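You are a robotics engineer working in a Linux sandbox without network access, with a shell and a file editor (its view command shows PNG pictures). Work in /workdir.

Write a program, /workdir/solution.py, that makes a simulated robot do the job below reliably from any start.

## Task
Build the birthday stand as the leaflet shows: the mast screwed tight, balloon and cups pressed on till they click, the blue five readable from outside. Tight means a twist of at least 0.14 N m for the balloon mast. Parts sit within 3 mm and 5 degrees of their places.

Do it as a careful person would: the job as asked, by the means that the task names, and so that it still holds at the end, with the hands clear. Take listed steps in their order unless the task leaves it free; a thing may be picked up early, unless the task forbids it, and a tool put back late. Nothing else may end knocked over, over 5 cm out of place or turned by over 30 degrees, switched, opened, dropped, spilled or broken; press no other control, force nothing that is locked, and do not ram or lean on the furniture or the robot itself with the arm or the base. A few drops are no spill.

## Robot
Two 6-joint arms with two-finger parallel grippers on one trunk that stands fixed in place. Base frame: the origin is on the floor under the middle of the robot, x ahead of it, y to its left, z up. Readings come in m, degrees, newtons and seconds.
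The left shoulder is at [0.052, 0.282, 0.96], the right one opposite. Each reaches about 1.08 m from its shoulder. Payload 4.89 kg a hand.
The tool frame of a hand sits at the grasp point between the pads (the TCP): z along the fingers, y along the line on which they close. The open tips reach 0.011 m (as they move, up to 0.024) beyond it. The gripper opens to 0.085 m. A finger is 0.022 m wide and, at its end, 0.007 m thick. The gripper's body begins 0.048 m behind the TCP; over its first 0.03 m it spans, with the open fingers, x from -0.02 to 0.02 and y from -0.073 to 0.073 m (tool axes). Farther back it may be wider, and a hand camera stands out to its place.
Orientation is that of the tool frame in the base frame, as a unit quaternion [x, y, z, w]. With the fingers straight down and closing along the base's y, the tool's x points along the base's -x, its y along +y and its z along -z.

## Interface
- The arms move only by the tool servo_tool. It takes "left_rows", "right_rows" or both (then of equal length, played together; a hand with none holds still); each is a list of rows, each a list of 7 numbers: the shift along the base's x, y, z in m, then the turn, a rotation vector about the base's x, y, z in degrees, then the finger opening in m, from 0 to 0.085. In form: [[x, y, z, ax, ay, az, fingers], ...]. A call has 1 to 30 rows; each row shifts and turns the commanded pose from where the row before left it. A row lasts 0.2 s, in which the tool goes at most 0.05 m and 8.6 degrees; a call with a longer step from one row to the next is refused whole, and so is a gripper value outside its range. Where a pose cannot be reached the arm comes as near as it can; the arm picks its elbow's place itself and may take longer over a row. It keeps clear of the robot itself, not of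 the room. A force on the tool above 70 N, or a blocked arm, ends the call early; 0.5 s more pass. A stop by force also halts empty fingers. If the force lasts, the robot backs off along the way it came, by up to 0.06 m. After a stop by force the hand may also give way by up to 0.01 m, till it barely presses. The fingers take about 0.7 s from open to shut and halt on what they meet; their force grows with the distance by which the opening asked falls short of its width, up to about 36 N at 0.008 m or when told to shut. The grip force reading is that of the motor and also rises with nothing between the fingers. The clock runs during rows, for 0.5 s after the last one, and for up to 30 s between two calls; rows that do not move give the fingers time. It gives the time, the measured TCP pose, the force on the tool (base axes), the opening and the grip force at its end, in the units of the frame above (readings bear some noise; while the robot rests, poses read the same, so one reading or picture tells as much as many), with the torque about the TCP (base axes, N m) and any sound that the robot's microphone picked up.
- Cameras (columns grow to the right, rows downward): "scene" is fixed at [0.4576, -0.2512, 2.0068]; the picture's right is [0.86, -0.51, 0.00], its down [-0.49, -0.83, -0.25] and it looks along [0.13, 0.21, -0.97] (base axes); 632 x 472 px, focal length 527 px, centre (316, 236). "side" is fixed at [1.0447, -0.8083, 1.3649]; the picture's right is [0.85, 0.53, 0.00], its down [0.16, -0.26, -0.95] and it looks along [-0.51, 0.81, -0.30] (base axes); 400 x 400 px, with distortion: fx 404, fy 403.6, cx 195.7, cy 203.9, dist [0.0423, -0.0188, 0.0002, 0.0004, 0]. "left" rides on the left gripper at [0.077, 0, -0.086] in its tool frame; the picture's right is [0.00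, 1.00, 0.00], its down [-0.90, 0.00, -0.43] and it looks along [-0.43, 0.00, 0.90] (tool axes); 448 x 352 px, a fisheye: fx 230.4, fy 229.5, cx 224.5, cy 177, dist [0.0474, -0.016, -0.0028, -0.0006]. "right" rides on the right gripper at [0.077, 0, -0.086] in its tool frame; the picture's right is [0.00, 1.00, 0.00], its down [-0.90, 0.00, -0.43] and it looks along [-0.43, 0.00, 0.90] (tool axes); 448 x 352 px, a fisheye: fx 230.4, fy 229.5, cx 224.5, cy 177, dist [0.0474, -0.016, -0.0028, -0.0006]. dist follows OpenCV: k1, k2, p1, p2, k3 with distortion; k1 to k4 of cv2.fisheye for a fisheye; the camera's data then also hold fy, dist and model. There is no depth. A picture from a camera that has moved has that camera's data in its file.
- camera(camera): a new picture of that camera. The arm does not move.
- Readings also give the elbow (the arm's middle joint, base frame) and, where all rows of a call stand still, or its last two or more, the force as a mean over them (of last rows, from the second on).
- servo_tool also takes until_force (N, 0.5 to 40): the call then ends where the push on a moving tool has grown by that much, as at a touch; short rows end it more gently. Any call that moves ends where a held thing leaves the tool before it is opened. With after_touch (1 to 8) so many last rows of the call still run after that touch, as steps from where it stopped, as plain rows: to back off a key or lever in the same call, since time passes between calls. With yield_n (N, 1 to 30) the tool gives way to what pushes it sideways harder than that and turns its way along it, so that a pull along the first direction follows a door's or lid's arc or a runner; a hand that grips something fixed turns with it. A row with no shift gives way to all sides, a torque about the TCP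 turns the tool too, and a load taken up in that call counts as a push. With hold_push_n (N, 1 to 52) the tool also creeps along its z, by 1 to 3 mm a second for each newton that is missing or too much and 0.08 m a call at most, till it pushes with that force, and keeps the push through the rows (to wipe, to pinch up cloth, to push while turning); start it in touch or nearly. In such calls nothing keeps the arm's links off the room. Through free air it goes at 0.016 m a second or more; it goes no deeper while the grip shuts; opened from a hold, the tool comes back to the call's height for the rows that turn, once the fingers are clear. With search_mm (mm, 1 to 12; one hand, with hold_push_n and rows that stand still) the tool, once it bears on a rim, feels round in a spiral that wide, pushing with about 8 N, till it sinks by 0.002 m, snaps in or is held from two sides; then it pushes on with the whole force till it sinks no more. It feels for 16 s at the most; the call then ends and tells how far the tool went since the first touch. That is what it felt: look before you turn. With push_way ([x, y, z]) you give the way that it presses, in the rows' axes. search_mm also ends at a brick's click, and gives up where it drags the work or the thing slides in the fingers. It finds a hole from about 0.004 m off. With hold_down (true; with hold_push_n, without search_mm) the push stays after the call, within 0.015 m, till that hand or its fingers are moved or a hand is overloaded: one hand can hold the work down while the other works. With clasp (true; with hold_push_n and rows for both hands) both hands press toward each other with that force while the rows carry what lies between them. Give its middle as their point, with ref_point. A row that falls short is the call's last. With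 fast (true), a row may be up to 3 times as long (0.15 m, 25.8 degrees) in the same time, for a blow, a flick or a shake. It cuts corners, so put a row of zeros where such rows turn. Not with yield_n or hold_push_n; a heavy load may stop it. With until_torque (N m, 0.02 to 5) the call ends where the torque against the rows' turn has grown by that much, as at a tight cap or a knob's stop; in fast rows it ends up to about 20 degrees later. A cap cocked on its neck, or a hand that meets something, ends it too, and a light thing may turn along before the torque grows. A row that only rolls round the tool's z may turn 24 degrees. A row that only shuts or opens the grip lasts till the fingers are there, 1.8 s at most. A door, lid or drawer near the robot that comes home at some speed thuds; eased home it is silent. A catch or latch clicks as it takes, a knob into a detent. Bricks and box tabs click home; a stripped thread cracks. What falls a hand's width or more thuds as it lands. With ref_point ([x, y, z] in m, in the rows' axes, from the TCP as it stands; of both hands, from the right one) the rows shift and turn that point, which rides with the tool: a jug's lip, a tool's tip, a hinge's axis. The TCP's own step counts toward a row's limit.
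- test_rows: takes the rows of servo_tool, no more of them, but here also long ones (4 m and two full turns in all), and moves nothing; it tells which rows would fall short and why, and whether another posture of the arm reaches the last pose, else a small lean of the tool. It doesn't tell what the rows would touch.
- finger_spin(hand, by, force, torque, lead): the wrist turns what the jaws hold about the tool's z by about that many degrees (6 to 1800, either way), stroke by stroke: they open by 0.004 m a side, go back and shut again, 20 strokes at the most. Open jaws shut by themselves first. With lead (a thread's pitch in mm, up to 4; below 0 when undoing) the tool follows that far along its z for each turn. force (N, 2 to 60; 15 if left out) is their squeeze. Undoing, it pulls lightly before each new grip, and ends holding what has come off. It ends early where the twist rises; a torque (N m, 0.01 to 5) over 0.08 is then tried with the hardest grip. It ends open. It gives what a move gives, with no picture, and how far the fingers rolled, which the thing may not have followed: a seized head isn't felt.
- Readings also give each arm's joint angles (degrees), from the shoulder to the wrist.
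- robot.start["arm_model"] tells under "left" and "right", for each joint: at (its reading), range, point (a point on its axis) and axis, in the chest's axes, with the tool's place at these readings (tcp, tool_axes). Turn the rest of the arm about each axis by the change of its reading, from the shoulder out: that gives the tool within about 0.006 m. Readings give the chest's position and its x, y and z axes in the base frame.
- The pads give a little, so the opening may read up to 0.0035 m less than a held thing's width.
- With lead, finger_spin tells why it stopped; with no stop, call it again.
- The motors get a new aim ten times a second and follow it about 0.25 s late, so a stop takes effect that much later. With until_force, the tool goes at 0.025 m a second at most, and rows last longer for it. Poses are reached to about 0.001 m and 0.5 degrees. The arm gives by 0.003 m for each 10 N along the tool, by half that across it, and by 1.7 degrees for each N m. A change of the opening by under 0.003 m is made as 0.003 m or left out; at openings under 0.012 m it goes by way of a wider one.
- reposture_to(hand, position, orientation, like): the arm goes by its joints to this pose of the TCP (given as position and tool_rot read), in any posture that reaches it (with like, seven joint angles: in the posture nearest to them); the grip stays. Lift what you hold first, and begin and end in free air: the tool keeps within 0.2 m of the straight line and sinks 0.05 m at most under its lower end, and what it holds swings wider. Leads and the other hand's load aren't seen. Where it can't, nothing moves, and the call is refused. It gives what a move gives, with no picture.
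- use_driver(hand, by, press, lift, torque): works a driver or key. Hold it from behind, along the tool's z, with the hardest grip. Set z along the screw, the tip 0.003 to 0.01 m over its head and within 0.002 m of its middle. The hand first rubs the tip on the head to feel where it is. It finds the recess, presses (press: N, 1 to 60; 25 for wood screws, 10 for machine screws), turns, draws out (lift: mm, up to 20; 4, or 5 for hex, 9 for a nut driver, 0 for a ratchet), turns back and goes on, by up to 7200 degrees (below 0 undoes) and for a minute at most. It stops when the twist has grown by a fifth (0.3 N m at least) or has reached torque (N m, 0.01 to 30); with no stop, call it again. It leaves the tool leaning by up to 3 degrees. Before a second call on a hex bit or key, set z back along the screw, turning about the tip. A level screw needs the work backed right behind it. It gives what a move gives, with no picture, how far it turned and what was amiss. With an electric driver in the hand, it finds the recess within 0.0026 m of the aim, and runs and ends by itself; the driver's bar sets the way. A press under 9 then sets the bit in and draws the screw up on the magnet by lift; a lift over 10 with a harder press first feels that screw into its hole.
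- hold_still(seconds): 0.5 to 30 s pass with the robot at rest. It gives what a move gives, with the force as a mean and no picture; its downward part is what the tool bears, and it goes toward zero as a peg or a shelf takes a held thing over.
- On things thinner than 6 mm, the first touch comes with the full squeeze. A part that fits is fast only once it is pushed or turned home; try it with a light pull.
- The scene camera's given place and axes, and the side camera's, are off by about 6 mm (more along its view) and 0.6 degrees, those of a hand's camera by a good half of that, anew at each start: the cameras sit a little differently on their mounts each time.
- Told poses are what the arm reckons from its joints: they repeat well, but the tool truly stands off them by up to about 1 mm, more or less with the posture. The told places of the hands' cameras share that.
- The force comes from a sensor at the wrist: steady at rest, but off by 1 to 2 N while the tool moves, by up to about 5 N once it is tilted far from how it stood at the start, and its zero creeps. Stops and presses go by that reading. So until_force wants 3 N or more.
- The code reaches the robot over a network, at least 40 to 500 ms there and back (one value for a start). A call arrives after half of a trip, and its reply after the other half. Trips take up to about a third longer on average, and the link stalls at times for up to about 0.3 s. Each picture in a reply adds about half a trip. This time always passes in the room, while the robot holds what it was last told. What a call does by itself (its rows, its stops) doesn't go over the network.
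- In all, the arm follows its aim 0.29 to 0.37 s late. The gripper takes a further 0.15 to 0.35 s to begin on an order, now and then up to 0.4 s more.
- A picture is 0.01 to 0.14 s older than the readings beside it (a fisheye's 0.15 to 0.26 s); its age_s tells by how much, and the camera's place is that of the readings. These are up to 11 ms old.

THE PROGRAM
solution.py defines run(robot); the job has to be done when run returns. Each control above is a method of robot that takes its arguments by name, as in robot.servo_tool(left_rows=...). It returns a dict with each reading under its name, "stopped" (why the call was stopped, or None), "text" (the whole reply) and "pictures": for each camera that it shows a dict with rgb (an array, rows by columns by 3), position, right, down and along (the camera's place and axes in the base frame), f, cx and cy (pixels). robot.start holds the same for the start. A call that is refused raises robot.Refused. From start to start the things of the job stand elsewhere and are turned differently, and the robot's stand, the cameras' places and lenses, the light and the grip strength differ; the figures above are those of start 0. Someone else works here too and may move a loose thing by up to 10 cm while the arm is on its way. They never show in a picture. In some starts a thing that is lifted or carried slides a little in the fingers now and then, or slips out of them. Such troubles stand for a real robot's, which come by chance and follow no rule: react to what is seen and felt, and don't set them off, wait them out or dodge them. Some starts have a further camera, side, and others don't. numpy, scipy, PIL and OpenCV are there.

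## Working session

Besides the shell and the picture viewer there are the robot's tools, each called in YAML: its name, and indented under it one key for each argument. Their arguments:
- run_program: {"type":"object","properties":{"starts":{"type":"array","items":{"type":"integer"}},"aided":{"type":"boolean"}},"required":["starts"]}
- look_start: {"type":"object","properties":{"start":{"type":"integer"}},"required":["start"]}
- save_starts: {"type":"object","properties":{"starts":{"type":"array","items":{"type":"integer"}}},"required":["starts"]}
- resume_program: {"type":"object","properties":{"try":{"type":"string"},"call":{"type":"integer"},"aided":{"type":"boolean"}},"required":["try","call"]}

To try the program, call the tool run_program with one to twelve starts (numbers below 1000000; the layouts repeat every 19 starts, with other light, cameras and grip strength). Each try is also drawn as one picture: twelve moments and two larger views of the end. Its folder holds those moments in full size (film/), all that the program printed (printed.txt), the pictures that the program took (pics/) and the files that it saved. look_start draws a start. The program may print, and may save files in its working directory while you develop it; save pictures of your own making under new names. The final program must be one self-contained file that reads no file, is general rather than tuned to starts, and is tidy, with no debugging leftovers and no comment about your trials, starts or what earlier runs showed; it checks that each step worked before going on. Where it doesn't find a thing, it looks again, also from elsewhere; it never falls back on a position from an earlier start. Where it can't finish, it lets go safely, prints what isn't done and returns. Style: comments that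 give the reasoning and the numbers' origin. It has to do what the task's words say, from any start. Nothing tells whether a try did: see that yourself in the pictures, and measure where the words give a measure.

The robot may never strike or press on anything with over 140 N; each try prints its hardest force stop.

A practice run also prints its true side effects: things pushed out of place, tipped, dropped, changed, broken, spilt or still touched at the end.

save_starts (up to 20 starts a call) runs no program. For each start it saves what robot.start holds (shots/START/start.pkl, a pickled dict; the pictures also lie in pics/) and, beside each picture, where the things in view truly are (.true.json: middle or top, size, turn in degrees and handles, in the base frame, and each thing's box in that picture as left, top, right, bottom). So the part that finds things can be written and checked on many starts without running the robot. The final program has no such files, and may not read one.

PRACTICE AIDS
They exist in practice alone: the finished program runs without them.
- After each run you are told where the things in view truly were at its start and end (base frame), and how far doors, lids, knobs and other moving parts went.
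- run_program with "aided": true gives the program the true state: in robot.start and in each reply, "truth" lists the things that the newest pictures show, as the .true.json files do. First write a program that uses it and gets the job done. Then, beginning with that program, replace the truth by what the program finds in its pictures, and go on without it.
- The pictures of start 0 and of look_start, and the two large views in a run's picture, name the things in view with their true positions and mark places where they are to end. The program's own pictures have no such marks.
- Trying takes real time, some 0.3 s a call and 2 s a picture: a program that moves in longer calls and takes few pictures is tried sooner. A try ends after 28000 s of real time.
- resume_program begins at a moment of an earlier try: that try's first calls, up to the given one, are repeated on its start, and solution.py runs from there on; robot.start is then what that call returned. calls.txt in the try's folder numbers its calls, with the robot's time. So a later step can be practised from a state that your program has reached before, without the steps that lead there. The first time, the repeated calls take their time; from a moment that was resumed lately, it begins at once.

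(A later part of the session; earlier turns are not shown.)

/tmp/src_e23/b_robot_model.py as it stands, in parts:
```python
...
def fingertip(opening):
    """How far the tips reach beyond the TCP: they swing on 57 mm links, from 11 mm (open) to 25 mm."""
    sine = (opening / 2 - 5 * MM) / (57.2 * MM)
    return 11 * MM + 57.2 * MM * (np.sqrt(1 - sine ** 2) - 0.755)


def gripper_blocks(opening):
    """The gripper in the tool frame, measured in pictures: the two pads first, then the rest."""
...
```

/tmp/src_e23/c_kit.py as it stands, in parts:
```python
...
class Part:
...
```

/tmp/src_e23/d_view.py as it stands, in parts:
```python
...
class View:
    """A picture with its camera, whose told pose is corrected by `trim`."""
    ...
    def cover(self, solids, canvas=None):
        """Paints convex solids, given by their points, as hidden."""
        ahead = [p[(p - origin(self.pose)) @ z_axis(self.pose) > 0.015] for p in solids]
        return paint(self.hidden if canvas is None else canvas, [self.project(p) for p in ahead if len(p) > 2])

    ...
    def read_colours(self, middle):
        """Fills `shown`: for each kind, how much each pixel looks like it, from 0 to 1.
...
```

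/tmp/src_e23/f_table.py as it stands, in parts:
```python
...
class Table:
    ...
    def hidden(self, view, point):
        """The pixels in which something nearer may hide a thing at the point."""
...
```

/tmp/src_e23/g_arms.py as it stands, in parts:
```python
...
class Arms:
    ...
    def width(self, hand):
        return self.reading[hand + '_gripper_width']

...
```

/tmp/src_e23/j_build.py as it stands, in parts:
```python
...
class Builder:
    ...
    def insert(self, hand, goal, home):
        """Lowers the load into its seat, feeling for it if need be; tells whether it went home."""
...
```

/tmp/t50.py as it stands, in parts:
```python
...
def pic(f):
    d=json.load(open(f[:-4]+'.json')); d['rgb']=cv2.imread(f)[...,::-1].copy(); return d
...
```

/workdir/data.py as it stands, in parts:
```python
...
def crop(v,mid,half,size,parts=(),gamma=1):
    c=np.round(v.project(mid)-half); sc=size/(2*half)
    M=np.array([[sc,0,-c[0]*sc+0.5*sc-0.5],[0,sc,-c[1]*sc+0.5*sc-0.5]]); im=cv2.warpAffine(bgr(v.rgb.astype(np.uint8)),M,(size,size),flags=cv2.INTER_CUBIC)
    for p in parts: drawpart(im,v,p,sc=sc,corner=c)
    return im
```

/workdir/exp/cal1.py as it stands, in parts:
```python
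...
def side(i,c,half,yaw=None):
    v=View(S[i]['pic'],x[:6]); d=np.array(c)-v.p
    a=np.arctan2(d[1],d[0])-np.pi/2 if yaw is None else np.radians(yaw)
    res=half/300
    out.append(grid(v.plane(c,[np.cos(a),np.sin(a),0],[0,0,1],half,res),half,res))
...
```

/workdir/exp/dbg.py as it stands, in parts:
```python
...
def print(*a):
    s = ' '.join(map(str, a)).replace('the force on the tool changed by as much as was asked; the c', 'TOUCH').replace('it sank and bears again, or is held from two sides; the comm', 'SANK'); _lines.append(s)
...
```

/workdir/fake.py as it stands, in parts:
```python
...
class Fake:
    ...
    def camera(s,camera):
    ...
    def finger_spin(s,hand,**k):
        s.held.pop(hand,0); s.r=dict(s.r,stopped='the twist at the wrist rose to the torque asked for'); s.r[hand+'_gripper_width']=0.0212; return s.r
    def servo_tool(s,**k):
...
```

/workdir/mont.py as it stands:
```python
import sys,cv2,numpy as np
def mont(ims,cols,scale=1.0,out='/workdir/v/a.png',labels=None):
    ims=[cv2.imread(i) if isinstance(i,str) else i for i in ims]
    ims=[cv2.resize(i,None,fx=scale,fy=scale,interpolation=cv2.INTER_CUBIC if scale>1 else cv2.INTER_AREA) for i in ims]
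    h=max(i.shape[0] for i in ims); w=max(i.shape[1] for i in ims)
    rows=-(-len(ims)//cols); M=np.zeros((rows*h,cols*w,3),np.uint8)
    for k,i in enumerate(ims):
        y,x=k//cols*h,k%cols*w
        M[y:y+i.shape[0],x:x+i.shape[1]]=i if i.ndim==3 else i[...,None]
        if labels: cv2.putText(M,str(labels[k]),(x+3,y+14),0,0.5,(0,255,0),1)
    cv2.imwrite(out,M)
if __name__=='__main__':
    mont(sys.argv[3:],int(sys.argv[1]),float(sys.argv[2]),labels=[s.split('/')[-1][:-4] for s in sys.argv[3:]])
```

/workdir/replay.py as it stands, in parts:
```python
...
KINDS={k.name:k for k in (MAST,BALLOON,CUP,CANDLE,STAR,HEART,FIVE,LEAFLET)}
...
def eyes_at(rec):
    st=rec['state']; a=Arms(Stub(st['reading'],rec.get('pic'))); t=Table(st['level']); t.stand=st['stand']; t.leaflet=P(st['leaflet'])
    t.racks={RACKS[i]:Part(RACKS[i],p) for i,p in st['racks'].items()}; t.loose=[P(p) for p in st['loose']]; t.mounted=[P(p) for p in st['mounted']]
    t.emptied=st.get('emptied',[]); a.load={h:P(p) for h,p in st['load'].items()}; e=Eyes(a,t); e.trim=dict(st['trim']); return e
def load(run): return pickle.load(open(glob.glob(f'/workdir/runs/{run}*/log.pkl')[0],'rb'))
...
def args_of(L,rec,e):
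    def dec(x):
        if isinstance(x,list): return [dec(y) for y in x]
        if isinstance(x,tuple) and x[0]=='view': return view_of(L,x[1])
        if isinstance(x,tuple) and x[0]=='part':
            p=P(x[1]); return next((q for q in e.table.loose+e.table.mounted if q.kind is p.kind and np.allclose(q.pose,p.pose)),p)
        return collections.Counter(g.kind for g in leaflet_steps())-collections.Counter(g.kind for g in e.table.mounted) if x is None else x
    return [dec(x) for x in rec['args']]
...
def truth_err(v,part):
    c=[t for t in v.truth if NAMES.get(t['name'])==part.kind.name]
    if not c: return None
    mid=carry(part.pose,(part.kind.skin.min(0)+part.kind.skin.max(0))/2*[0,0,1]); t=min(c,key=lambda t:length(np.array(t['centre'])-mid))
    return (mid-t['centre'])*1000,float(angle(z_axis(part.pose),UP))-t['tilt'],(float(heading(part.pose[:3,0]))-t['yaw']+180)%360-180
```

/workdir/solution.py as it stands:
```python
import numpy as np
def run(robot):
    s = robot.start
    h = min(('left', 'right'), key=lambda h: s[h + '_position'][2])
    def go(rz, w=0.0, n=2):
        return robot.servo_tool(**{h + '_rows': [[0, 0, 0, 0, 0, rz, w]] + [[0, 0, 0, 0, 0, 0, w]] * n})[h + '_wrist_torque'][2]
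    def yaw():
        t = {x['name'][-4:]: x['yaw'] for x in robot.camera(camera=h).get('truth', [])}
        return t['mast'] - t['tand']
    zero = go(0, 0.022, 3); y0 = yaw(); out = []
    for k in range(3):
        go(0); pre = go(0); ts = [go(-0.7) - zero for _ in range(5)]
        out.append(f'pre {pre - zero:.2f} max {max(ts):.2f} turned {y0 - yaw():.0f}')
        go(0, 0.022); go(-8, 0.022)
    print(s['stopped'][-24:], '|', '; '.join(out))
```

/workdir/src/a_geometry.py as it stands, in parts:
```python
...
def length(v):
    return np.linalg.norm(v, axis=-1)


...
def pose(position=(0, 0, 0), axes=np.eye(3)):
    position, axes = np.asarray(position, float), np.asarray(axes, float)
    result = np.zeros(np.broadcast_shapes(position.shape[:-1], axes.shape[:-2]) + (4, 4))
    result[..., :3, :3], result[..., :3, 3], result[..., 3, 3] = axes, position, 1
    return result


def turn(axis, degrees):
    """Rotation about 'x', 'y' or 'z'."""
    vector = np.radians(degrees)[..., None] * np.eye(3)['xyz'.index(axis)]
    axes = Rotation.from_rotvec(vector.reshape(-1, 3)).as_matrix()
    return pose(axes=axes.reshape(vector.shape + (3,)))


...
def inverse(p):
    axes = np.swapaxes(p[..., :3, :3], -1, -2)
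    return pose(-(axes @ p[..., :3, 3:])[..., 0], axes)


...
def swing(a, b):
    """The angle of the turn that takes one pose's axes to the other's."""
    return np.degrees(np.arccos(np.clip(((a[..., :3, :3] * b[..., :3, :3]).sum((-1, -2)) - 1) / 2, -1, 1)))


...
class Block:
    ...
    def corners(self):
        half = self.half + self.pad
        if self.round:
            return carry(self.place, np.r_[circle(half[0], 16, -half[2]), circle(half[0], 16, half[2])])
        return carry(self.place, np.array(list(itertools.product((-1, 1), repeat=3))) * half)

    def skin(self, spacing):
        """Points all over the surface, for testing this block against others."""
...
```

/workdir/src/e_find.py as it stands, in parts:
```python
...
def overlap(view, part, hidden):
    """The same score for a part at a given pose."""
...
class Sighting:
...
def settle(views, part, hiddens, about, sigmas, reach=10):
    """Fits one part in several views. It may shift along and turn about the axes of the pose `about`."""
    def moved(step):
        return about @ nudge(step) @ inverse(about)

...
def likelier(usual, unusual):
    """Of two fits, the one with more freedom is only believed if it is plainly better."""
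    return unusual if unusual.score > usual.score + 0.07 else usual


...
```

resume_program:
  try: "040_start107"
  call: 122
  aided: true

```text
start 107: the program ran to its end; ended at 413 s after 32 calls; force stops 0; side effects: none; picture: runs/048_start107/film.png
truly, at the start (base frame, m): birthday stand middle [0.674, 0.023, 0.989], turned -43.0 degrees; birthday candle middle [0.426, 0.091, 1.021], turned -45.0 degrees; birthday candle middle [0.466, 0.131, 1.021], turned -45.0 degrees; birthday candle middle [0.506, 0.17, 1.021], turned -45.0 degrees; birthday candle middle [0.545, 0.21, 1.021], turned -45.0 degrees; birthday candle middle [0.585, 0.25, 1.021], turned -45.0 degrees; wooden five middle [0.59, -0.1, 1.004], turned -59.0 degrees; wooden heart middle [0.844, -0.171, 1.003], turned -26.0 degrees; wooden star middle [0.865, -0.126, 1.004], turned -26.0 degrees; candle cup middle [0.512, 0.24, 0.985], turned 130.0 degrees; candle cup middle [0.339, 0.087, 0.985], turned 109.0 degrees; candle cup middle [0.405, 0.142, 0.985], turned -148.0 degrees; candle cup middle [0.462, 0.215, 0.985], turned 55.0 degrees; candle cup middle [0.524, -0.06, 0.985], turned -128.0 degrees; balloon mast middle [0.87, 0.031, 0.982], turned 111.0 degrees; wooden balloon middle [0.889, -0.037, 0.989], turned 40.0 degrees
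truly, at the end (base frame, m): birthday stand middle [0.673, 0.021, 0.989], turned -45.0 degrees; birthday candle middle [0.426, 0.091, 1.021], turned -45.0 degrees; birthday candle middle [0.466, 0.131, 1.021], turned -45.0 degrees; birthday candle middle [0.506, 0.17, 1.021], turned -45.0 degrees; birthday candle middle [0.545, 0.21, 1.021], turned -45.0 degrees; birthday candle middle [0.585, 0.25, 1.021], turned -45.0 degrees; wooden five middle [0.59, -0.1, 1.004], turned -59.0 degrees; wooden heart middle [0.844, -0.171, 1.003], turned -26.0 degrees; wooden star middle [0.865, -0.126, 1.004], turned -26.0 degrees; candle cup middle [0.512, 0.24, 0.985], turned 130.0 degrees; candle cup middle [0.339, 0.087, 0.985], turned 109.0 degrees; candle cup middle [0.405, 0.142, 0.985], turned -148.0 degrees; candle cup middle [0.462, 0.215, 0.985], turned 55.0 degrees; candle cup middle [0.524, -0.06, 0.985], turned -128.0 degrees; balloon mast middle [0.673, 0.021, 1.052], turned -4.0 degrees; wooden balloon middle [0.889, -0.037, 0.989], turned 40.0 degrees
 to the torque asked for | pre 0.03 max 0.18 turned 1; pre 0.01 max 0.12 turned 1; pre 0.01 max 0.11 turned 1
```

resume_program:
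  try: "040_start108"
  call: 153
  aided: true

```text
start 108: the program ran to its end; ended at 453 s after 32 calls; force stops 0; side effects: none; picture: runs/049_start108/film.png
truly, at the start (base frame, m): birthday stand middle [0.635, -0.03, 0.989], turned -45.0 degrees; birthday candle middle [0.43, 0.073, 1.021], turned -43.0 degrees; birthday candle middle [0.468, 0.114, 1.021], turned -43.0 degrees; birthday candle middle [0.506, 0.155, 1.021], turned -43.0 degrees; birthday candle middle [0.544, 0.196, 1.021], turned -43.0 degrees; birthday candle middle [0.582, 0.238, 1.021], turned -43.0 degrees; wooden five middle [0.563, -0.198, 1.004], turned -124.0 degrees; wooden heart middle [0.758, -0.245, 1.003], turned -8.0 degrees; wooden star middle [0.765, -0.196, 1.004], turned -8.0 degrees; candle cup middle [0.392, 0.145, 0.985], turned -154.0 degrees; candle cup middle [0.51, 0.255, 0.985], turned -117.0 degrees; candle cup middle [0.799, -0.086, 0.985], turned 19.0 degrees; candle cup middle [0.361, 0.047, 0.985], turned -142.0 degrees; candle cup middle [0.452, -0.059, 0.985], turned -122.0 degrees; balloon mast middle [0.884, -0.078, 0.982], turned -103.0 degrees; wooden balloon middle [0.778, 0.08, 0.989], turned 18.0 degrees
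truly, at the end (base frame, m): birthday stand middle [0.633, -0.031, 0.989], turned -45.0 degrees; birthday candle middle [0.43, 0.073, 1.021], turned -43.0 degrees; birthday candle middle [0.468, 0.114, 1.021], turned -43.0 degrees; birthday candle middle [0.506, 0.155, 1.021], turned -43.0 degrees; birthday candle middle [0.544, 0.196, 1.021], turned -43.0 degrees; birthday candle middle [0.582, 0.238, 1.021], turned -43.0 degrees; wooden five middle [0.563, -0.198, 1.004], turned -124.0 degrees; wooden heart middle [0.758, -0.245, 1.003], turned -8.0 degrees; wooden star middle [0.765, -0.196, 1.004], turned -8.0 degrees; candle cup middle [0.392, 0.145, 0.985], turned -154.0 degrees; candle cup middle [0.51, 0.255, 0.985], turned -117.0 degrees; candle cup middle [0.799, -0.086, 0.985], turned 19.0 degrees; candle cup middle [0.361, 0.047, 0.985], turned -142.0 degrees; candle cup middle [0.452, -0.059, 0.985], turned -122.0 degrees; balloon mast middle [0.633, -0.031, 1.052], turned -160.0 degrees; wooden balloon middle [0.778, 0.08, 0.989], turned 18.0 degrees
 to the torque asked for | pre 0.01 max 0.24 turned 0; pre 0.02 max 0.17 turned 0; pre 0.00 max 0.10 turned 0
```

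resume_program:
  try: "040_start109"
  call: 96
  aided: true

```text
start 109: the program ran to its end; ended at 306 s after 32 calls; force stops 0; side effects: none; picture: runs/050_start109/film.png
truly, at the start (base frame, m): birthday stand middle [0.686, 0.035, 0.989], turned 139.0 degrees; birthday candle middle [0.391, 0.056, 1.021], turned -45.0 degrees; birthday candle middle [0.431, 0.095, 1.021], turned -45.0 degrees; birthday candle middle [0.47, 0.135, 1.021], turned -45.0 degrees; birthday candle middle [0.51, 0.175, 1.021], turned -45.0 degrees; birthday candle middle [0.549, 0.214, 1.021], turned -45.0 degrees; wooden five middle [0.752, -0.267, 1.004], turned 156.0 degrees; wooden heart middle [0.7, -0.211, 1.003], turned -41.0 degrees; wooden star middle [0.733, -0.173, 1.004], turned -41.0 degrees; candle cup middle [0.384, 0.142, 0.985], turned 149.0 degrees; candle cup middle [0.535, -0.091, 0.985], turned -143.0 degrees; candle cup middle [0.529, 0.273, 0.985], turned -81.0 degrees; candle cup middle [0.635, -0.152, 0.985], turned -55.0 degrees; candle cup middle [0.44, -0.068, 0.985], turned -47.0 degrees; balloon mast middle [0.842, -0.114, 0.982], turned 9.0 degrees; wooden balloon middle [0.97, -0.079, 0.989], turned -69.0 degrees
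truly, at the end (base frame, m): birthday stand middle [0.685, 0.036, 0.989], turned 139.0 degrees; birthday candle middle [0.391, 0.056, 1.021], turned -45.0 degrees; birthday candle middle [0.431, 0.095, 1.021], turned -45.0 degrees; birthday candle middle [0.47, 0.135, 1.021], turned -45.0 degrees; birthday candle middle [0.51, 0.175, 1.021], turned -45.0 degrees; birthday candle middle [0.549, 0.214, 1.021], turned -45.0 degrees; wooden five middle [0.752, -0.267, 1.004], turned 156.0 degrees; wooden heart middle [0.7, -0.211, 1.003], turned -41.0 degrees; wooden star middle [0.733, -0.173, 1.004], turned -41.0 degrees; candle cup middle [0.384, 0.142, 0.985], turned 149.0 degrees; candle cup middle [0.535, -0.091, 0.985], turned -143.0 degrees; candle cup middle [0.529, 0.273, 0.985], turned -81.0 degrees; candle cup middle [0.635, -0.152, 0.985], turned -55.0 degrees; candle cup middle [0.44, -0.068, 0.985], turned -47.0 degrees; balloon mast middle [0.685, 0.036, 1.052], turned 100.0 degrees; wooden balloon middle [0.97, -0.079, 0.989], turned -69.0 degrees
 to the torque asked for | pre 0.00 max 0.20 turned 0; pre 0.00 max 0.15 turned 0; pre 0.01 max 0.11 turned 0
```

```bash
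cd /workdir && sed -n 66,112p runs/040_start104/calls.txt | tr '\n' ';'; cat > exp/x5.py <<'EOF'
def run(robot):
    s = robot.start
    h = min(('left', 'right'), key=lambda h: s[h + '_position'][2])
    def show(r): print(r['t'], r[h + '_position'], r[h + '_tool_rot'], r[h + '_force'], r[h + '_wrist_torque'], r[h + '_gripper_width'], r['stopped'], r.get('fingers rolled'), r.get('heard'))
    show(s)
    print([t for t in robot.camera(camera=h)['truth'] if 'mast' in t['name'] or 'stand' in t['name']])
    for i in range(2):
        show(robot.finger_spin(hand=h, by=540, force=40, torque=0.17, lead=1.25))
    print([t for t in robot.camera(camera=h)['truth'] if 'mast' in t['name'] or 'stand' in t['name']])
EOF
cp exp/x5.py solution.py
```

```text
66 123.8 s servo_tool;67 124.8 s servo_tool;68 127.5 s servo_tool;69 129.1 s servo_tool;70 130.5 s servo_tool;71 132.2 s servo_tool;72 136.6 s servo_tool;73 137.6 s servo_tool;74 139.6 s servo_tool;75 143.5 s servo_tool;76 146.8 s servo_tool;77 148.3 s servo_tool;78 149.5 s servo_tool;79 149.6 s camera;80 150.9 s servo_tool;81 151.0 s camera;82 152.4 s servo_tool;83 153.6 s servo_tool;84 156.7 s servo_tool;85 159.9 s servo_tool;86 160.9 s servo_tool;87 182.1 s finger_spin;88 184.4 s finger_spin;89 186.6 s finger_spin;90 188.9 s finger_spin;91 191.1 s finger_spin;92 192.5 s servo_tool;93 194.3 s servo_tool;94 195.4 s servo_tool;95 195.5 s camera;96 199.4 s servo_tool;97 200.6 s servo_tool;98 200.7 s camera;99 204.1 s servo_tool;100 205.1 s servo_tool;101 206.5 s servo_tool;102 208.4 s servo_tool;103 209.8 s servo_tool;104 214.2 s servo_tool;105 215.7 s servo_tool;106 219.2 s servo_tool;107 220.1 s servo_tool;108 221.1 s servo_tool;109 221.2 s camera;110 227.9 s servo_tool;111 228.9 s servo_tool;112 232.6 s servo_tool;
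```

resume_program:
  try: "040_start104"
  call: 86
  aided: true

```text
start 104: the program ran to its end; ended at 185 s after 4 calls; force stops 0; side effects: none; picture: runs/051_start104/film.png
truly, at the start (base frame, m): birthday stand middle [0.636, -0.038, 0.989], turned -47.0 degrees; birthday candle middle [0.413, 0.046, 1.021], turned -42.0 degrees; birthday candle middle [0.45, 0.088, 1.021], turned -42.0 degrees; birthday candle middle [0.488, 0.13, 1.021], turned -42.0 degrees; birthday candle middle [0.525, 0.172, 1.021], turned -42.0 degrees; birthday candle middle [0.562, 0.214, 1.021], turned -42.0 degrees; wooden five middle [0.898, -0.202, 1.004], turned 82.0 degrees; wooden heart middle [0.778, -0.17, 1.003], turned -46.0 degrees; wooden star middle [0.814, -0.135, 1.004], turned -46.0 degrees; candle cup middle [0.378, 0.122, 0.985], turned 36.0 degrees; candle cup middle [0.459, 0.195, 0.985], turned -11.0 degrees; candle cup middle [0.467, -0.09, 0.985], turned -161.0 degrees; candle cup middle [0.356, 0.01, 0.985], turned 71.0 degrees; candle cup middle [0.628, 0.256, 0.985], turned -179.0 degrees; balloon mast middle [0.787, -0.268, 0.982], turned 162.0 degrees; wooden balloon middle [0.886, -0.099, 0.989], turned 157.0 degrees
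truly, at the end (base frame, m): birthday stand middle [0.636, -0.038, 0.989], turned -47.0 degrees; birthday candle middle [0.413, 0.046, 1.021], turned -42.0 degrees; birthday candle middle [0.45, 0.088, 1.021], turned -42.0 degrees; birthday candle middle [0.488, 0.13, 1.021], turned -42.0 degrees; birthday candle middle [0.525, 0.172, 1.021], turned -42.0 degrees; birthday candle middle [0.562, 0.214, 1.021], turned -42.0 degrees; wooden five middle [0.898, -0.202, 1.004], turned 82.0 degrees; wooden heart middle [0.778, -0.17, 1.003], turned -46.0 degrees; wooden star middle [0.814, -0.135, 1.004], turned -46.0 degrees; candle cup middle [0.378, 0.122, 0.985], turned 36.0 degrees; candle cup middle [0.459, 0.195, 0.985], turned -11.0 degrees; candle cup middle [0.467, -0.09, 0.985], turned -161.0 degrees; candle cup middle [0.356, 0.01, 0.985], turned 71.0 degrees; candle cup middle [0.628, 0.256, 0.985], turned -179.0 degrees; balloon mast middle [0.633, -0.038, 1.015], turned 87.0 degrees; wooden balloon middle [0.886, -0.099, 0.989], turned 157.0 degrees
160.9 [0.6385, -0.0379, 1.0898] [0.722, 0.692, -0.004, -0.003] [-0.1, 0.4, 2.5] [-0.15, -0.05, 0.03] 0.014 None None None
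[{'name': 'birthday stand', 'centre': [0.636, -0.038, 0.989], 'size': [0.23, 0.23, 0.038], 'yaw': -47.0, 'tilt': 0, 'foot_top_z': [0.97, 1.008]}, {'name': 'balloon mast', 'centre': [0.636, -0.067, 1.047], 'size': [0.034, 0.034, 0.112], 'yaw': 155.0, 'tilt': 47, 'foot_top_z': [0.991, 1.102]}]
182.2 [0.6375, -0.0394, 1.0855] [0.021, 1.0, 0.003, -0.008] [-0.5, -0.5, -0.1] [0.1, -0.06, 0.03] 0.0 the grip shut on nothing 90.0 None
184.5 [0.6375, -0.0394, 1.0854] [0.021, 1.0, 0.003, -0.008] [-0.4, -0.3, 0.0] [0.07, -0.05, 0.03] 0.0 the jaws are shut, and hold nothing 0.0 None
[{'name': 'birthday stand', 'centre': [0.636, -0.038, 0.989], 'size': [0.23, 0.23, 0.038], 'yaw': -47.0, 'tilt': 0, 'foot_top_z': [0.97, 1.008]}, {'name': 'balloon mast', 'centre': [0.633, -0.038, 1.015], 'size': [0.034, 0.034, 0.112], 'yaw': 87.0, 'tilt': 88, 'foot_top_z': [0.989, 1.041]}]
```

```bash
cd /workdir && ls runs/040_start104/pics/*.png | sed -n 14,24p | tr '\n' ' '; P=runs/040_start104/pics; python3 mont.py 3 0.9 $(ls $P/*.png | sed -n 17,22p)
```

```text
runs/040_start104/pics/046_scene.png runs/040_start104/pics/050_scene.png runs/040_start104/pics/057_right.png runs/040_start104/pics/066_right.png runs/040_start104/pics/081_left.png runs/040_start104/pics/083_right.png runs/040_start104/pics/100_right.png runs/040_start104/pics/102_left.png runs/040_start104/pics/119_left.png runs/040_start104/pics/122_right.png runs/040_start104/pics/135_scene.png 
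```

View /workdir/v/a.png

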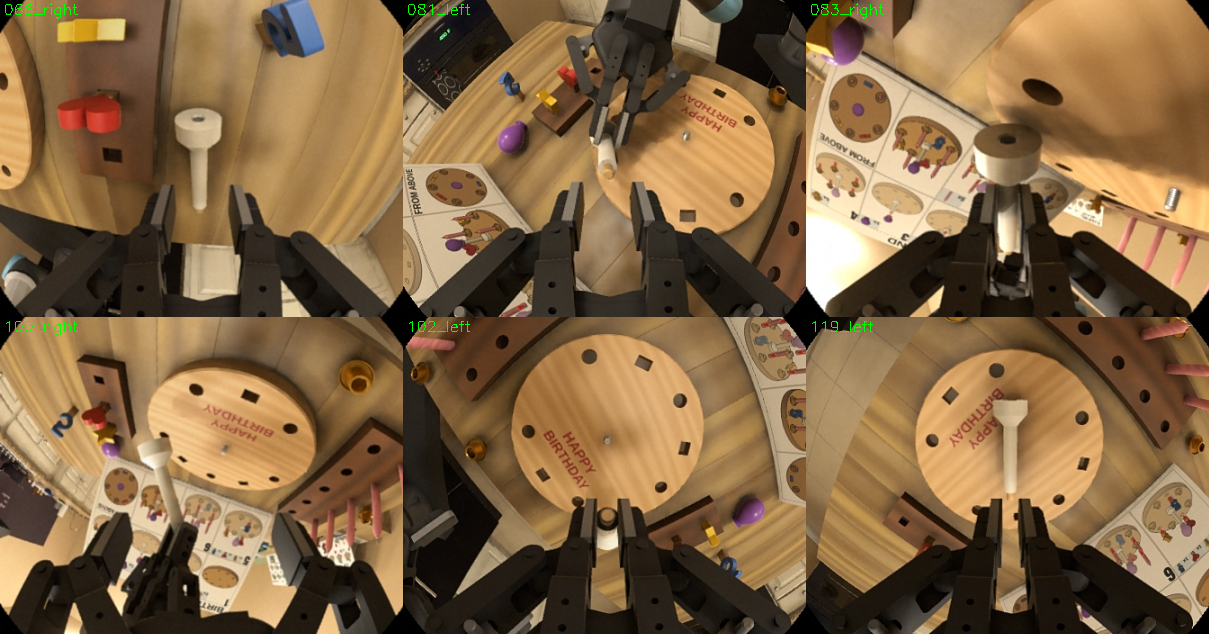

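```bash
cd /workdir && cat > /tmp/t53.py <<'EOF'
# scores of the in-hand fit over the logged runs
import sys; sys.path.insert(0,'/workdir')
from replay import *
from multiprocessing import Pool
def one(run):
    L=load(run); out=[]
    for i,rec in enumerate(L):
        if rec['what']!='measure_load': continue
        e=eyes_at(rec); hand,views=args_of(L,rec,e)
        if views[0].told is not None and not any(L[j]['what']=='look' and False for j in [0]):
            pass
        ld,tool=e.arms.load[hand],e.arms.tool(hand); part=ld.moved(tool)
        hid=[e.table.hidden(v,part.middle) for v in views]
        about=tool@pose((0,0,fingertip(e.arms.width(hand))-6*MM)); w=2 if ld.kind is BALLOON else 0.3
        a=settle(views,part,hid,about,[1.2*MM,0.3*MM,1.2*MM,w,1.5,w],6); b=settle(views,part,hid,about,[4*MM,0.3*MM,4*MM,w,6,w],20)
        col=lambda p: np.mean([overlap(v,p,h) for v,h in zip(views,hid)])
        piv=[part.moved(about@turn('y',d)@inverse(about)) for d in np.arange(-60,61,5) if abs(d)>10]
        c0=max(piv,key=col); c=settle(views,c0,hid,about,[3*MM,0.3*MM,3*MM,w,5,w],14)
        f=likelier(a,b); te=truth_err(views[0],f) or truth_err(views[1],f)
        out.append((run,rec['n'],ld.kind.name,a.score,b.score,c.score,col(f),col(c),swing(c.pose,part.pose),None if te is None else (length(te[0]),te[1])))
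    return out
if __name__=='__main__':
    runs=sorted(r.split('/')[-1] for p in sys.argv[1:] for r in glob.glob(f'/workdir/runs/{p}*') if glob.glob(r+'/log.pkl'))
    with Pool(2) as p: R=sum(p.map(one,runs),[])
    pickle.dump(R,open('/tmp/ml.pkl','wb'))
    for k in KINDS:
        r=[x for x in R if x[2]==k]
        if r: print(k,len(r),'best score pct',np.round(np.percentile([max(x[3],x[4]) for x in r],[0,5,50]),2),'pivot minus best',np.round(np.percentile([x[5]-max(x[3],x[4]) for x in r],[50,95,100]),2))
    for x in R:
        if max(x[3],x[4])<0.5 or x[5]>max(x[3],x[4])+0.03 or (x[9] and (x[9][0]>4 or abs(x[9][1])>5)): print(x[0],x[1],x[2],np.round(x[3:9],2),x[9] and np.round(x[9],1))
EOF
time python3 /tmp/t53.py 039 027 031
```

```text
mast 48 best score pct [0.35 0.37 0.49] pivot minus best [-0.2  -0.01 -0.  ]
balloon 38 best score pct [0.36 0.43 0.73] pivot minus best [-0.02  0.06  0.28]
cup 125 best score pct [0.38 0.56 0.76] pivot minus best [-0.08 -0.01  0.23]
candle 115 best score pct [0.52 0.63 0.79] pivot minus best [-0.03  0.01  0.03]
star 28 best score pct [0.37 0.43 0.66] pivot minus best [-0.04  0.01  0.02]
heart 25 best score pct [0.34 0.4  0.49] pivot minus best [-0.04  0.    0.02]
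five 30 best score pct [0.   0.35 0.49] pivot minus best [-0.15  0.06  0.07]
027_start60 59 mast [0.59 0.7  0.62 0.47 0.44 9.33] [4.3 5.7]
027_start60 74 mast [0.47 0.49 0.48 0.2  0.2  6.67] [ 0.7 -0. ]
027_start60 487 heart [0.45 0.44 0.43 0.31 0.31 7.82] [0.8 0.4]
027_start60 525 five [ 0.42  0.44  0.21  0.23  0.27 58.69] [1.1 0.1]
027_start61 306 mast [ 0.35  0.38  0.07  0.15  0.23 40.17] [ 1.1 -0.6]
027_start61 584 cup [ 0.48  0.47  0.38  0.38  0.4  11.3 ] [0.8 0.5]
027_start62 160 mast [ 0.35  0.35  0.13  0.13  0.21 18.96] [ 1.9 -0.4]
027_start62 447 cup [ 0.45  0.56  0.79  0.46  0.57 21.03] [  4.8 -16.9]
027_start62 457 cup [ 0.41  0.65  0.39  0.6   0.5  25.37] [ 2.5 -6.3]
027_start62 466 cup [ 0.38  0.37  0.44  0.49  0.51 10.51] [ 1.5 -6.7]
027_start62 597 star [0.38 0.39 0.37 0.44 0.43 2.78] [1.2 1. ]
027_start62 640 heart [0.34 0.34 0.27 0.34 0.32 9.86] [0.6 0.4]
027_start63 689 cup [ 0.67  0.68  0.67  0.61  0.6  13.21] [ 1.7 -5.2]
027_start63 797 heart [ 0.39  0.38  0.26  0.31  0.31 12.67] [1.9 0.9]
027_start63 837 five [ 0.4   0.38  0.15  0.34  0.35 55.57] [ 1.  -0.5]
027_start63 963 candle [0.65 0.78 0.68 0.66 0.68 0.44] [7.2 2.4]
027_start64 910 five [0.41 0.4  0.35 0.57 0.58 5.81] [1.1 0.2]
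027_start65 159 balloon [ 0.73  0.78  0.83  0.61  0.6  12.14] [ 2.9 -0.5]
027_start65 472 heart [0.48 0.49 0.48 0.36 0.36 1.92] [ 0.8 -0.5]
027_start65 515 five [ 0.47  0.48  0.2   0.34  0.37 57.92] [0.9 0.9]
027_start65 569 candle [0.6  0.63 0.55 0.69 0.69 3.85] [4.1 0.5]
027_start66 58 mast [0.47 0.47 0.46 0.28 0.28 0.14] [ 1.6 -0. ]
027_start66 73 mast [ 0.45  0.45  0.17  0.21  0.25 17.78] [0.9 0.5]
027_start66 490 five [ 0.46  0.47  0.13  0.33  0.34 60.83] [ 0.6 -0.3]
027_start67 190 mast [ 0.46  0.47  0.09  0.16  0.09 55.22] [ 2.3 -0.9]
027_start67 612 heart [ 0.41  0.43  0.32  0.33  0.3  20.25] [ 2.5 -3.3]
027_start67 661 five [ 0.3   0.3   0.16  0.18  0.13 45.89] [2.2 0.6]
031_start70 95 mast [ 0.43  0.43  0.08  0.21  0.21 40.29] [ 1.5 -0.8]
031_start70 163 balloon [ 0.51  0.52  0.5   0.73  0.75 23.57] [ 2.3 -9.3]
031_start70 177 balloon [ 0.36  0.4   0.68  0.62  0.66 33.45] [  4.2 -27.9]
031_start70 227 balloon [ 0.07  0.7   0.64  0.77  0.73 53.36] [ 2.6 -9.4]
031_start70 237 balloon [ 0.64  0.65  0.75  0.82  0.84 13.29] [ 2.  -7.2]
031_start70 726 heart [0.46 0.47 0.42 0.41 0.36 6.53] [1. 1.]
031_start71 82 mast [ 0.39  0.41  0.2   0.35  0.39 36.84] [0.2 0.7]
031_start71 96 mast [ 0.45  0.45  0.11  0.19  0.18 14.52] [ 1.  -0.2]
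031_start71 962 five [ 0.  0.  0.  0.  0. 60.] [0.8 0.1]
031_start71 982 five [ 0.47  0.48  0.31  0.35  0.38 60.61] [ 1.1 -0.3]
031_start72 78 mast [ 0.37  0.34  0.15  0.4   0.38 30.14] [1.9 0.2]
031_start72 93 mast [0.45 0.45 0.44 0.21 0.21 0.78] [1.5 0.5]
031_start72 157 balloon [ 0.27  0.36  0.41  0.67  0.71 55.85] [  6. -24.]
031_start72 721 heart [0.47 0.47 0.37 0.27 0.27 4.07] [2.  0.6]
031_start73 86 mast [ 0.43  0.46  0.11  0.35  0.25 42.23] [1.4 0.6]
031_start73 101 mast [0.33 0.41 0.38 0.24 0.24 4.28] [1.4 1.3]
031_start73 170 balloon [ 0.31  0.43  0.38  0.44  0.44 17.05] [4.4 0.9]
031_start73 332 cup [ 0.32  0.57  0.62  0.39  0.39 12.45] [ 1.1 -3.5]
031_start73 716 heart [ 0.49  0.49  0.36  0.36  0.35 12.14] [ 0.6 -0.8]
031_start73 824 five [ 0.51  0.53  0.59  0.39  0.37 43.79] [ 1.1 -1.5]
031_start74 99 mast [0.43 0.43 0.41 0.21 0.21 1.42] [ 0.8 -0.4]
031_start74 624 star [0.37 0.25 0.27 0.23 0.17 8.51] [  10.4 -143.5]
031_start74 957 five [ 0.46  0.46  0.53  0.42  0.4  53.95] [0.9 0.4]
031_start75 94 mast [ 0.41  0.5   0.14  0.19  0.17 62.47] [0.4 0.8]
031_start75 719 heart [0.45 0.48 0.46 0.38 0.37 5.27] [1.3 0.7]
031_start75 848 five [ 0.55  0.55  0.6   0.46  0.43 55.05] [1.1 0.2]
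039_start80 82 mast [ 0.44  0.44  0.09  0.17  0.17 60.45] [2.1 0.3]
039_start80 530 heart [0.45 0.44 0.43 0.22 0.21 5.18] [ 1.3 -0.7]
039_start81 81 mast [ 0.36  0.36  0.16  0.05  0.17 50.74] [ 1.1 -1.6]
039_start82 65 mast [ 0.48  0.48  0.14  0.42  0.38 38.15] [0.9 0.4]
039_start82 80 mast [ 0.43  0.44  0.11  0.14  0.12 11.18] [0.6 0.4]
039_start82 457 cup [0.46 0.48 0.45 0.44 0.43 3.76] [1.4 0.6]
039_start82 571 heart [0.44 0.44 0.41 0.29 0.28 2.55] [1.2 0.9]
039_start83 83 mast [0.49 0.49 0.23 0.21 0.19 6.24] [ 1.2 -0.6]
039_start83 551 five [ 0.32  0.47  0.22  0.54  0.55 29.11] [1.8 0.1]
039_start84 65 mast [ 0.42  0.42  0.11  0.33  0.26 45.54] [0.7 0.6]
039_start84 82 mast [0.36 0.36 0.36 0.21 0.21 0.87] [0.7 0.6]
039_start84 555 five [ 0.44  0.45  0.17  0.07  0.08 59.57] [1.1 0. ]
039_start85 65 mast [ 0.48  0.47  0.12  0.24  0.17 29.87] [ 0.8 -0.7]
039_start85 81 mast [ 0.39  0.39  0.18  0.16  0.21 21.33] [ 1.3 -0.6]
039_start85 537 five [ 0.47  0.48  0.25  0.25  0.24 35.8 ] [1.4 0.5]
039_start86 82 mast [ 0.38  0.38  0.15  0.15  0.18 17.79] [ 0.4 -0.7]
039_start86 516 heart [0.46 0.47 0.45 0.38 0.37 1.51] [0.8 0.4]
039_start86 558 five [ 0.43  0.41  0.26  0.24  0.17 47.21] [ 0.3 -0.5]
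039_start87 82 mast [0.44 0.44 0.39 0.24 0.23 3.71] [ 0.9 -0.1]
039_start88 159 balloon [ 0.76  0.79  0.83  0.87  0.87 11.87] [ 2.5 -1.7]
039_start88 546 heart [0.43 0.48 0.37 0.3  0.3  8.33] [1.4 0.5]
039_start88 593 five [ 0.44  0.46  0.32  0.59  0.59 12.5 ] [ 1.4 -0.8]
039_start89 80 mast [ 0.45  0.45  0.15  0.17  0.19 20.08] [ 0.8 -1.3]
039_start89 175 cup [0.71 0.79 0.69 0.54 0.53 3.16] [2.7 5.5]
039_start89 488 heart [0.43 0.44 0.43 0.28 0.28 3.46] [ 0.7 -0.8]
039_start89 534 five [ 0.44  0.46  0.15  0.53  0.47 23.28] [ 0.6 -0.4]
real	1m2.339s
user	1m59.550s
sys	0m1.443s
```

```bash
cd /workdir && cat > /tmp/t54.py <<'EOF'
import sys; sys.path.insert(0,'/workdir'); sys.path.insert(0,'/tmp')
from t50 import *
P='/workdir/runs/040_start104/pics/'
mid=np.array([0.636,-0.038,0.996])
own=View(pic(P+'102_left.png')); side=View(pic(P+'100_right.png'))
tl=own.told@inverse(HAND_CAMERA); tr=side.told@inverse(HAND_CAMERA)
own.cover([b.at(tl).skin(15*MM) for b in gripper_blocks(0.0136)[:-1]])
side.cover([b.at(tr).skin(15*MM) for b in gripper_blocks(0.085)[:-1]]); side.cover([b.at(tl,2*MM).corners() for b in gripper_blocks(0.0136)])
views=[own,side]
for v in views: v.read_colours(np.r_[mid[:2],0.97])
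part=Part(MAST,tl@inverse(MAST.grips[0].tool)); hid=[v.hidden for v in views]
about=tl@pose((0,0,fingertip(0.0136)-6*MM)); w=0.3
a=settle(views,part,hid,about,[1.2*MM,0.3*MM,1.2*MM,w,1.5,w],6); b=settle(views,part,hid,about,[4*MM,0.3*MM,4*MM,w,6,w],20)
print(a.score,b.score,swing(b.pose,part.pose))
fits=[]
for d in (-48,-32,-16,16,32,48):
    c=settle(views,part.moved(about@turn('y',d)@inverse(about)),hid,about,[4*MM,0.3*MM,4*MM,w,6,w],20); fits.append(c); print(d,round(c.score,2),round(swing(c.pose,part.pose),1))
best=max(fits,key=lambda f:f.score)
mont([crop(v,part.middle,90,400,[p]) for p in (b,best) for v in views],4)
EOF
python3 /tmp/t54.py
python3 - <<'EOF'
s=open('/tmp/t53.py').read()
a=s.index("        piv=["); b=s.index("        f=likelier")
s=s[:a]+"        c=max((settle(views,part.moved(about@turn('y',d)@inverse(about)),hid,about,[4*MM,0.3*MM,4*MM,w,6,w],20) for d in (-48,-32,-16,16,32,48)),key=lambda f:f.score)\n"+s[b:]
s=s.replace("None if te is None else (length(te[0]),te[1])))","None if te is None else (length(te[0]),te[1],length(tc[0]),tc[1])))").replace("        out.append(","        tc=truth_err(views[0],c) or truth_err(views[1],c)\n        out.append(")
s=s.replace("if max(x[3],x[4])<0.5 or x[5]>max(x[3],x[4])+0.03 or (x[9] and (x[9][0]>4 or abs(x[9][1])>5))","if x[5]>max(x[3],x[4])+0.05 or (x[9] and abs(x[9][1])>8)")
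open('/tmp/t55.py','w').write(s)
EOF
time python3 /tmp/t55.py 039 027 031
```

```text
0.1341284049702167 0.1384514336626102 1.2770476170648477
-48 0.39 47.1
-32 0.12 44.5
-16 0.27 20.9
16 0.13 16.9
32 0.15 38.2
48 0.12 50.7
mast 48 best score pct [0.35 0.37 0.49] pivot minus best [-0.02  0.01  0.04]
balloon 38 best score pct [0.36 0.43 0.73] pivot minus best [-0.01  0.07  0.3 ]
cup 125 best score pct [0.38 0.56 0.76] pivot minus best [-0.03  0.02  0.25]
candle 115 best score pct [0.52 0.63 0.79] pivot minus best [-0.    0.02  0.03]
star 28 best score pct [0.37 0.43 0.66] pivot minus best [-0.    0.03  0.05]
heart 25 best score pct [0.34 0.4  0.49] pivot minus best [-0.01  0.02  0.02]
five 30 best score pct [0.   0.35 0.49] pivot minus best [-0.    0.15  0.18]
027_start62 447 cup [ 0.45  0.56  0.81  0.46  0.57 24.01] [  4.8 -16.9   1.7   3.7]
027_start62 457 cup [ 0.41  0.65  0.75  0.6   0.6  21.42] [ 2.5 -6.3  2.6  4.6]
027_start62 466 cup [ 0.38  0.37  0.47  0.49  0.51 10.78] [ 1.5 -6.7  2.5  3.6]
027_start64 910 five [ 0.41  0.4   0.55  0.57  0.6  55.82] [ 1.1  0.2  4.6 55.7]
027_start65 515 five [ 0.47  0.48  0.6   0.34  0.34 32.82] [ 0.9  0.9  1.3 32.9]
027_start67 661 five [ 0.3   0.3   0.47  0.18  0.15 51.81] [ 2.2  0.6  5.5 51.6]
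031_start70 163 balloon [ 0.51  0.52  0.54  0.73  0.72 18.51] [  2.3  -9.3   4.2 -27.9]
031_start70 177 balloon [ 0.36  0.4   0.7   0.62  0.65 35.2 ] [  4.2 -27.9   3.6   6.1]
031_start70 227 balloon [ 0.07  0.7   0.76  0.77  0.79 18.81] [ 2.6 -9.4  3.5  6. ]
031_start70 237 balloon [ 0.64  0.65  0.75  0.82  0.84 13.35] [ 2.  -7.2  2.1  4. ]
031_start72 157 balloon [ 0.27  0.36  0.42  0.67  0.71 18.11] [  6.  -24.    5.8 -13.7]
031_start72 823 five [ 0.51  0.52  0.6   0.45  0.43 53.33] [ 0.8  0.4  3.4 52.9]
031_start73 824 five [ 0.51  0.53  0.62  0.39  0.37 43.77] [ 1.1 -1.5  3.8 41.9]
031_start74 624 star [ 0.37  0.25  0.43  0.23  0.23 61.01] [  10.4 -143.5   12.6  -82.7]
031_start75 848 five [ 0.55  0.55  0.65  0.46  0.43 53.42] [ 1.1  0.2  3.  53.3]
039_start83 551 five [ 0.32  0.47  0.65  0.54  0.57 56.62] [ 1.8  0.1  2.6 55.7]
039_start86 558 five [ 0.43  0.41  0.5   0.24  0.25 56.04] [ 0.3 -0.5  6.4 54.8]
real	1m19.995s
user	2m35.215s
sys	0m1.105s
```

View /workdir/v/a.png

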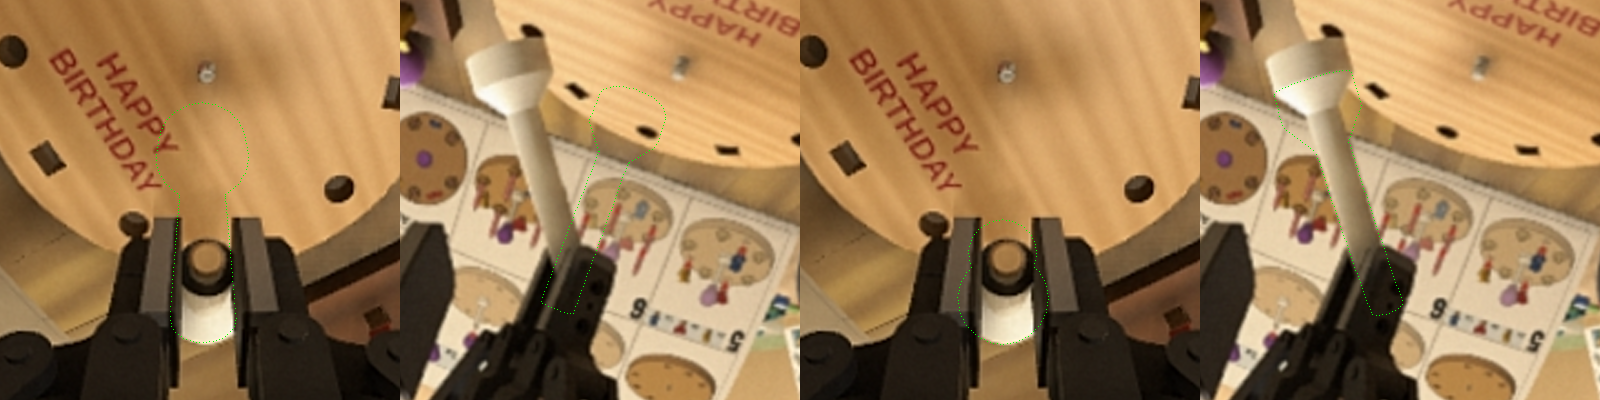

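```bash
cd /workdir && for d in runs/02[67]_* runs/031_* runs/039_*; do echo -n "$(basename $d): "; grep "'by': 540" $d/dbg.txt | sed -E "s/.*'torque': ([0-9.]+).*w([0-9.]+) /\1:/; s/the twist at the wrist rose to the torque asked for/TQ/; s/ +/ /g" | tr '\n' '|'; echo; done; for d in runs/040_*; do echo -n "$(basename $d): "; grep -B1 finger_spin $d/calls.txt | grep -v "^--" | awk '{if($4=="finger_spin") printf "%.0f ", $2-p; p=$2} END {print ""}'; done
```

```text
026_start30: 
026_start31: 
026_start32: 
026_start33: 
026_start34: 
026_start35: 
026_start36: 
026_start37: 
027_start60: 0.2: 540.0|0.2: 540.0|0.2: it turns too hard, or the strokes slip, at about 0.18 N m 187.0|0.18: the jaws are shut, and hold nothing 0.0|0.16: the jaws are shut, and hold nothing 0.0|0.2: TQ 312.0|
027_start61: 0.2: 540.0|0.2: 540.0|0.2: it turns too hard, or the strokes slip, at about 0.17 N m 500.0|0.18: it turns too hard, or the strokes slip, at about 0.17 N m 144.0|0.16: TQ 17.0|
027_start62: 0.2: 540.0|0.2: TQ 474.0|
027_start63: 0.2: 540.0|0.2: TQ 487.0|
027_start64: 0.2: 540.0|0.2: 540.0|0.2: it turns too hard, or the strokes slip, at about 0.19 N m 121.0|0.18: TQ 13.0|
027_start65: 0.2: 540.0|0.2: TQ 495.0|
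027_start66: 0.2: 540.0|0.2: TQ 491.0|
027_start67: 0.2: 540.0|0.2: 540.0|0.2: 388.0|0.18: 540.0|0.16: TQ 302.0|
031_start70: 0.17: 540.0|0.17: TQ 490.0|
031_start71: 0.17: 540.0|0.17: 540.0|0.17: TQ 43.0|
031_start72: 0.17: 540.0|0.17: TQ 492.0|
031_start73: 0.17: 540.0|0.17: 539.0|0.17: TQ 1.0|
031_start74: 0.17: 540.0|0.17: TQ 491.0|
031_start75: 0.17: 540.0|0.17: 540.0|0.17: TQ 17.0|
039_start80: 0.17: 540.0|0.17: 540.0|0.17: TQ 1.0|
039_start81: 0.17: 540.0|0.17: 540.0|0.17: TQ 0.0|
039_start82: 0.17: 540.0|0.17: TQ 497.0|
039_start83: 0.17: 540.0|0.17: TQ 495.0|
039_start84: 0.17: 540.0|0.17: TQ 484.0|
039_start85: 0.17: 540.0|0.17: 540.0|0.17: TQ 1.0|
039_start86: 0.17: 540.0|0.17: TQ 499.0|
039_start87: 0.17: 540.0|0.17: 540.0|0.17: TQ 1.0|
039_start88: 0.17: 540.0|0.17: 540.0|0.17: 540.0|0.16: TQ 52.0|
039_start89: 0.17: 540.0|0.17: 540.0|0.17: TQ 251.0|
040_start100: 33 42 15 
040_start101: 42 50 
040_start102: 32 48 
040_start103: 43 52 66 16 2 13 
040_start104: 21 2 2 2 2 42 50 
040_start105: 41 49 
040_start106: 42 43 23 
040_start107: 32 42 37 
040_start108: 32 49 
040_start109: 42 42 13 
```

```bash
cd /workdir && cat > exp/x6.py <<'EOF'
def run(robot):
    s = robot.start
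    h = min(('left', 'right'), key=lambda h: s[h + '_position'][2])
    out = []
    def spin(by, tq):
        r = robot.finger_spin(hand=h, by=by, force=40, torque=tq, lead=1.25)
        out.append(f"{tq}:{r.get('fingers rolled')}:{(r['stopped'] or '')[-12:]}")
        return 'torque asked for' in (r['stopped'] or '')
    ok = any(spin(540, 0.1) for _ in range(3)) and any(spin(90, t) for t in (0.17, 0.16, 0.16, 0.15))
    print(ok, out)
    def go(rz, w=0.0, n=2):
        return robot.servo_tool(**{h + '_rows': [[0, 0, 0, 0, 0, rz, w]] + [[0, 0, 0, 0, 0, 0, w]] * n})[h + '_wrist_torque'][2]
    def yaw():
        t = {x['name'][-4:]: x['yaw'] for x in robot.camera(camera=h).get('truth', [])}
        return t['mast'] - t['tand']
    zero = go(0, 0.022, 3); y0 = yaw(); out = []
    for k in range(4):
        go(0); pre = go(0); ts = [go(-0.7) - zero for _ in range(5)]
        out.append(f'max {max(ts):.2f} turned {y0 - yaw():.0f}')
        go(0, 0.022); go(-6, 0.022)
    print('; '.join(out))
EOF
cp exp/x6.py solution.py; grep -m1 finger_spin runs/039_start88/calls.txt runs/039_start89/calls.txt runs/027_start61/calls.txt
```

```text
runs/039_start88/calls.txt:88 225.1 s finger_spin
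runs/039_start89/calls.txt:86 184.2 s finger_spin
runs/027_start61/calls.txt:315 716.7 s finger_spin
```

resume_program:
  try: "040_start103"
  call: 88
  aided: true

```text
start 103: the program ran to its end; ended at 343 s after 46 calls; force stops 0; side effects: none; picture: runs/052_start103/film.png
truly, at the start (base frame, m): birthday stand middle [0.622, -0.047, 0.989], turned -51.0 degrees; birthday candle middle [0.391, 0.056, 1.021], turned -45.0 degrees; birthday candle middle [0.431, 0.095, 1.021], turned -45.0 degrees; birthday candle middle [0.47, 0.135, 1.021], turned -45.0 degrees; birthday candle middle [0.51, 0.175, 1.021], turned -45.0 degrees; birthday candle middle [0.549, 0.214, 1.021], turned -45.0 degrees; wooden five middle [0.862, -0.064, 1.004], turned 9.0 degrees; wooden heart middle [0.712, -0.232, 1.003], turned -38.0 degrees; wooden star middle [0.743, -0.193, 1.004], turned -38.0 degrees; candle cup middle [0.402, -0.017, 0.985], turned 126.0 degrees; candle cup middle [0.802, 0.057, 0.985], turned -76.0 degrees; candle cup middle [0.49, 0.249, 0.985], turned -161.0 degrees; candle cup middle [0.315, 0.045, 0.985], turned -174.0 degrees; candle cup middle [0.609, 0.338, 0.985], turned 1.0 degrees; balloon mast middle [0.705, 0.166, 0.982], turned 164.0 degrees; wooden balloon middle [0.902, -0.175, 0.989], turned -152.0 degrees
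truly, at the end (base frame, m): birthday stand middle [0.623, -0.046, 0.989], turned -51.0 degrees; birthday candle middle [0.391, 0.056, 1.021], turned -45.0 degrees; birthday candle middle [0.431, 0.095, 1.021], turned -45.0 degrees; birthday candle middle [0.47, 0.135, 1.021], turned -45.0 degrees; birthday candle middle [0.51, 0.175, 1.021], turned -45.0 degrees; birthday candle middle [0.549, 0.214, 1.021], turned -45.0 degrees; wooden five middle [0.862, -0.064, 1.004], turned 9.0 degrees; wooden heart middle [0.712, -0.232, 1.003], turned -38.0 degrees; wooden star middle [0.743, -0.193, 1.004], turned -38.0 degrees; candle cup middle [0.402, -0.017, 0.985], turned 126.0 degrees; candle cup middle [0.802, 0.057, 0.985], turned -76.0 degrees; candle cup middle [0.49, 0.249, 0.985], turned -161.0 degrees; candle cup middle [0.315, 0.045, 0.985], turned -174.0 degrees; candle cup middle [0.609, 0.338, 0.985], turned 1.0 degrees; balloon mast middle [0.623, -0.046, 1.052], turned 175.0 degrees; wooden balloon middle [0.902, -0.175, 0.989], turned -152.0 degrees
True ['0.1:540.0:', '0.1:511.0:ue asked for', '0.17:90.0:', '0.16:26.0:ue asked for']
max 0.20 turned 0; max 0.16 turned 0; max 0.09 turned 0; max 0.19 turned 0
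```

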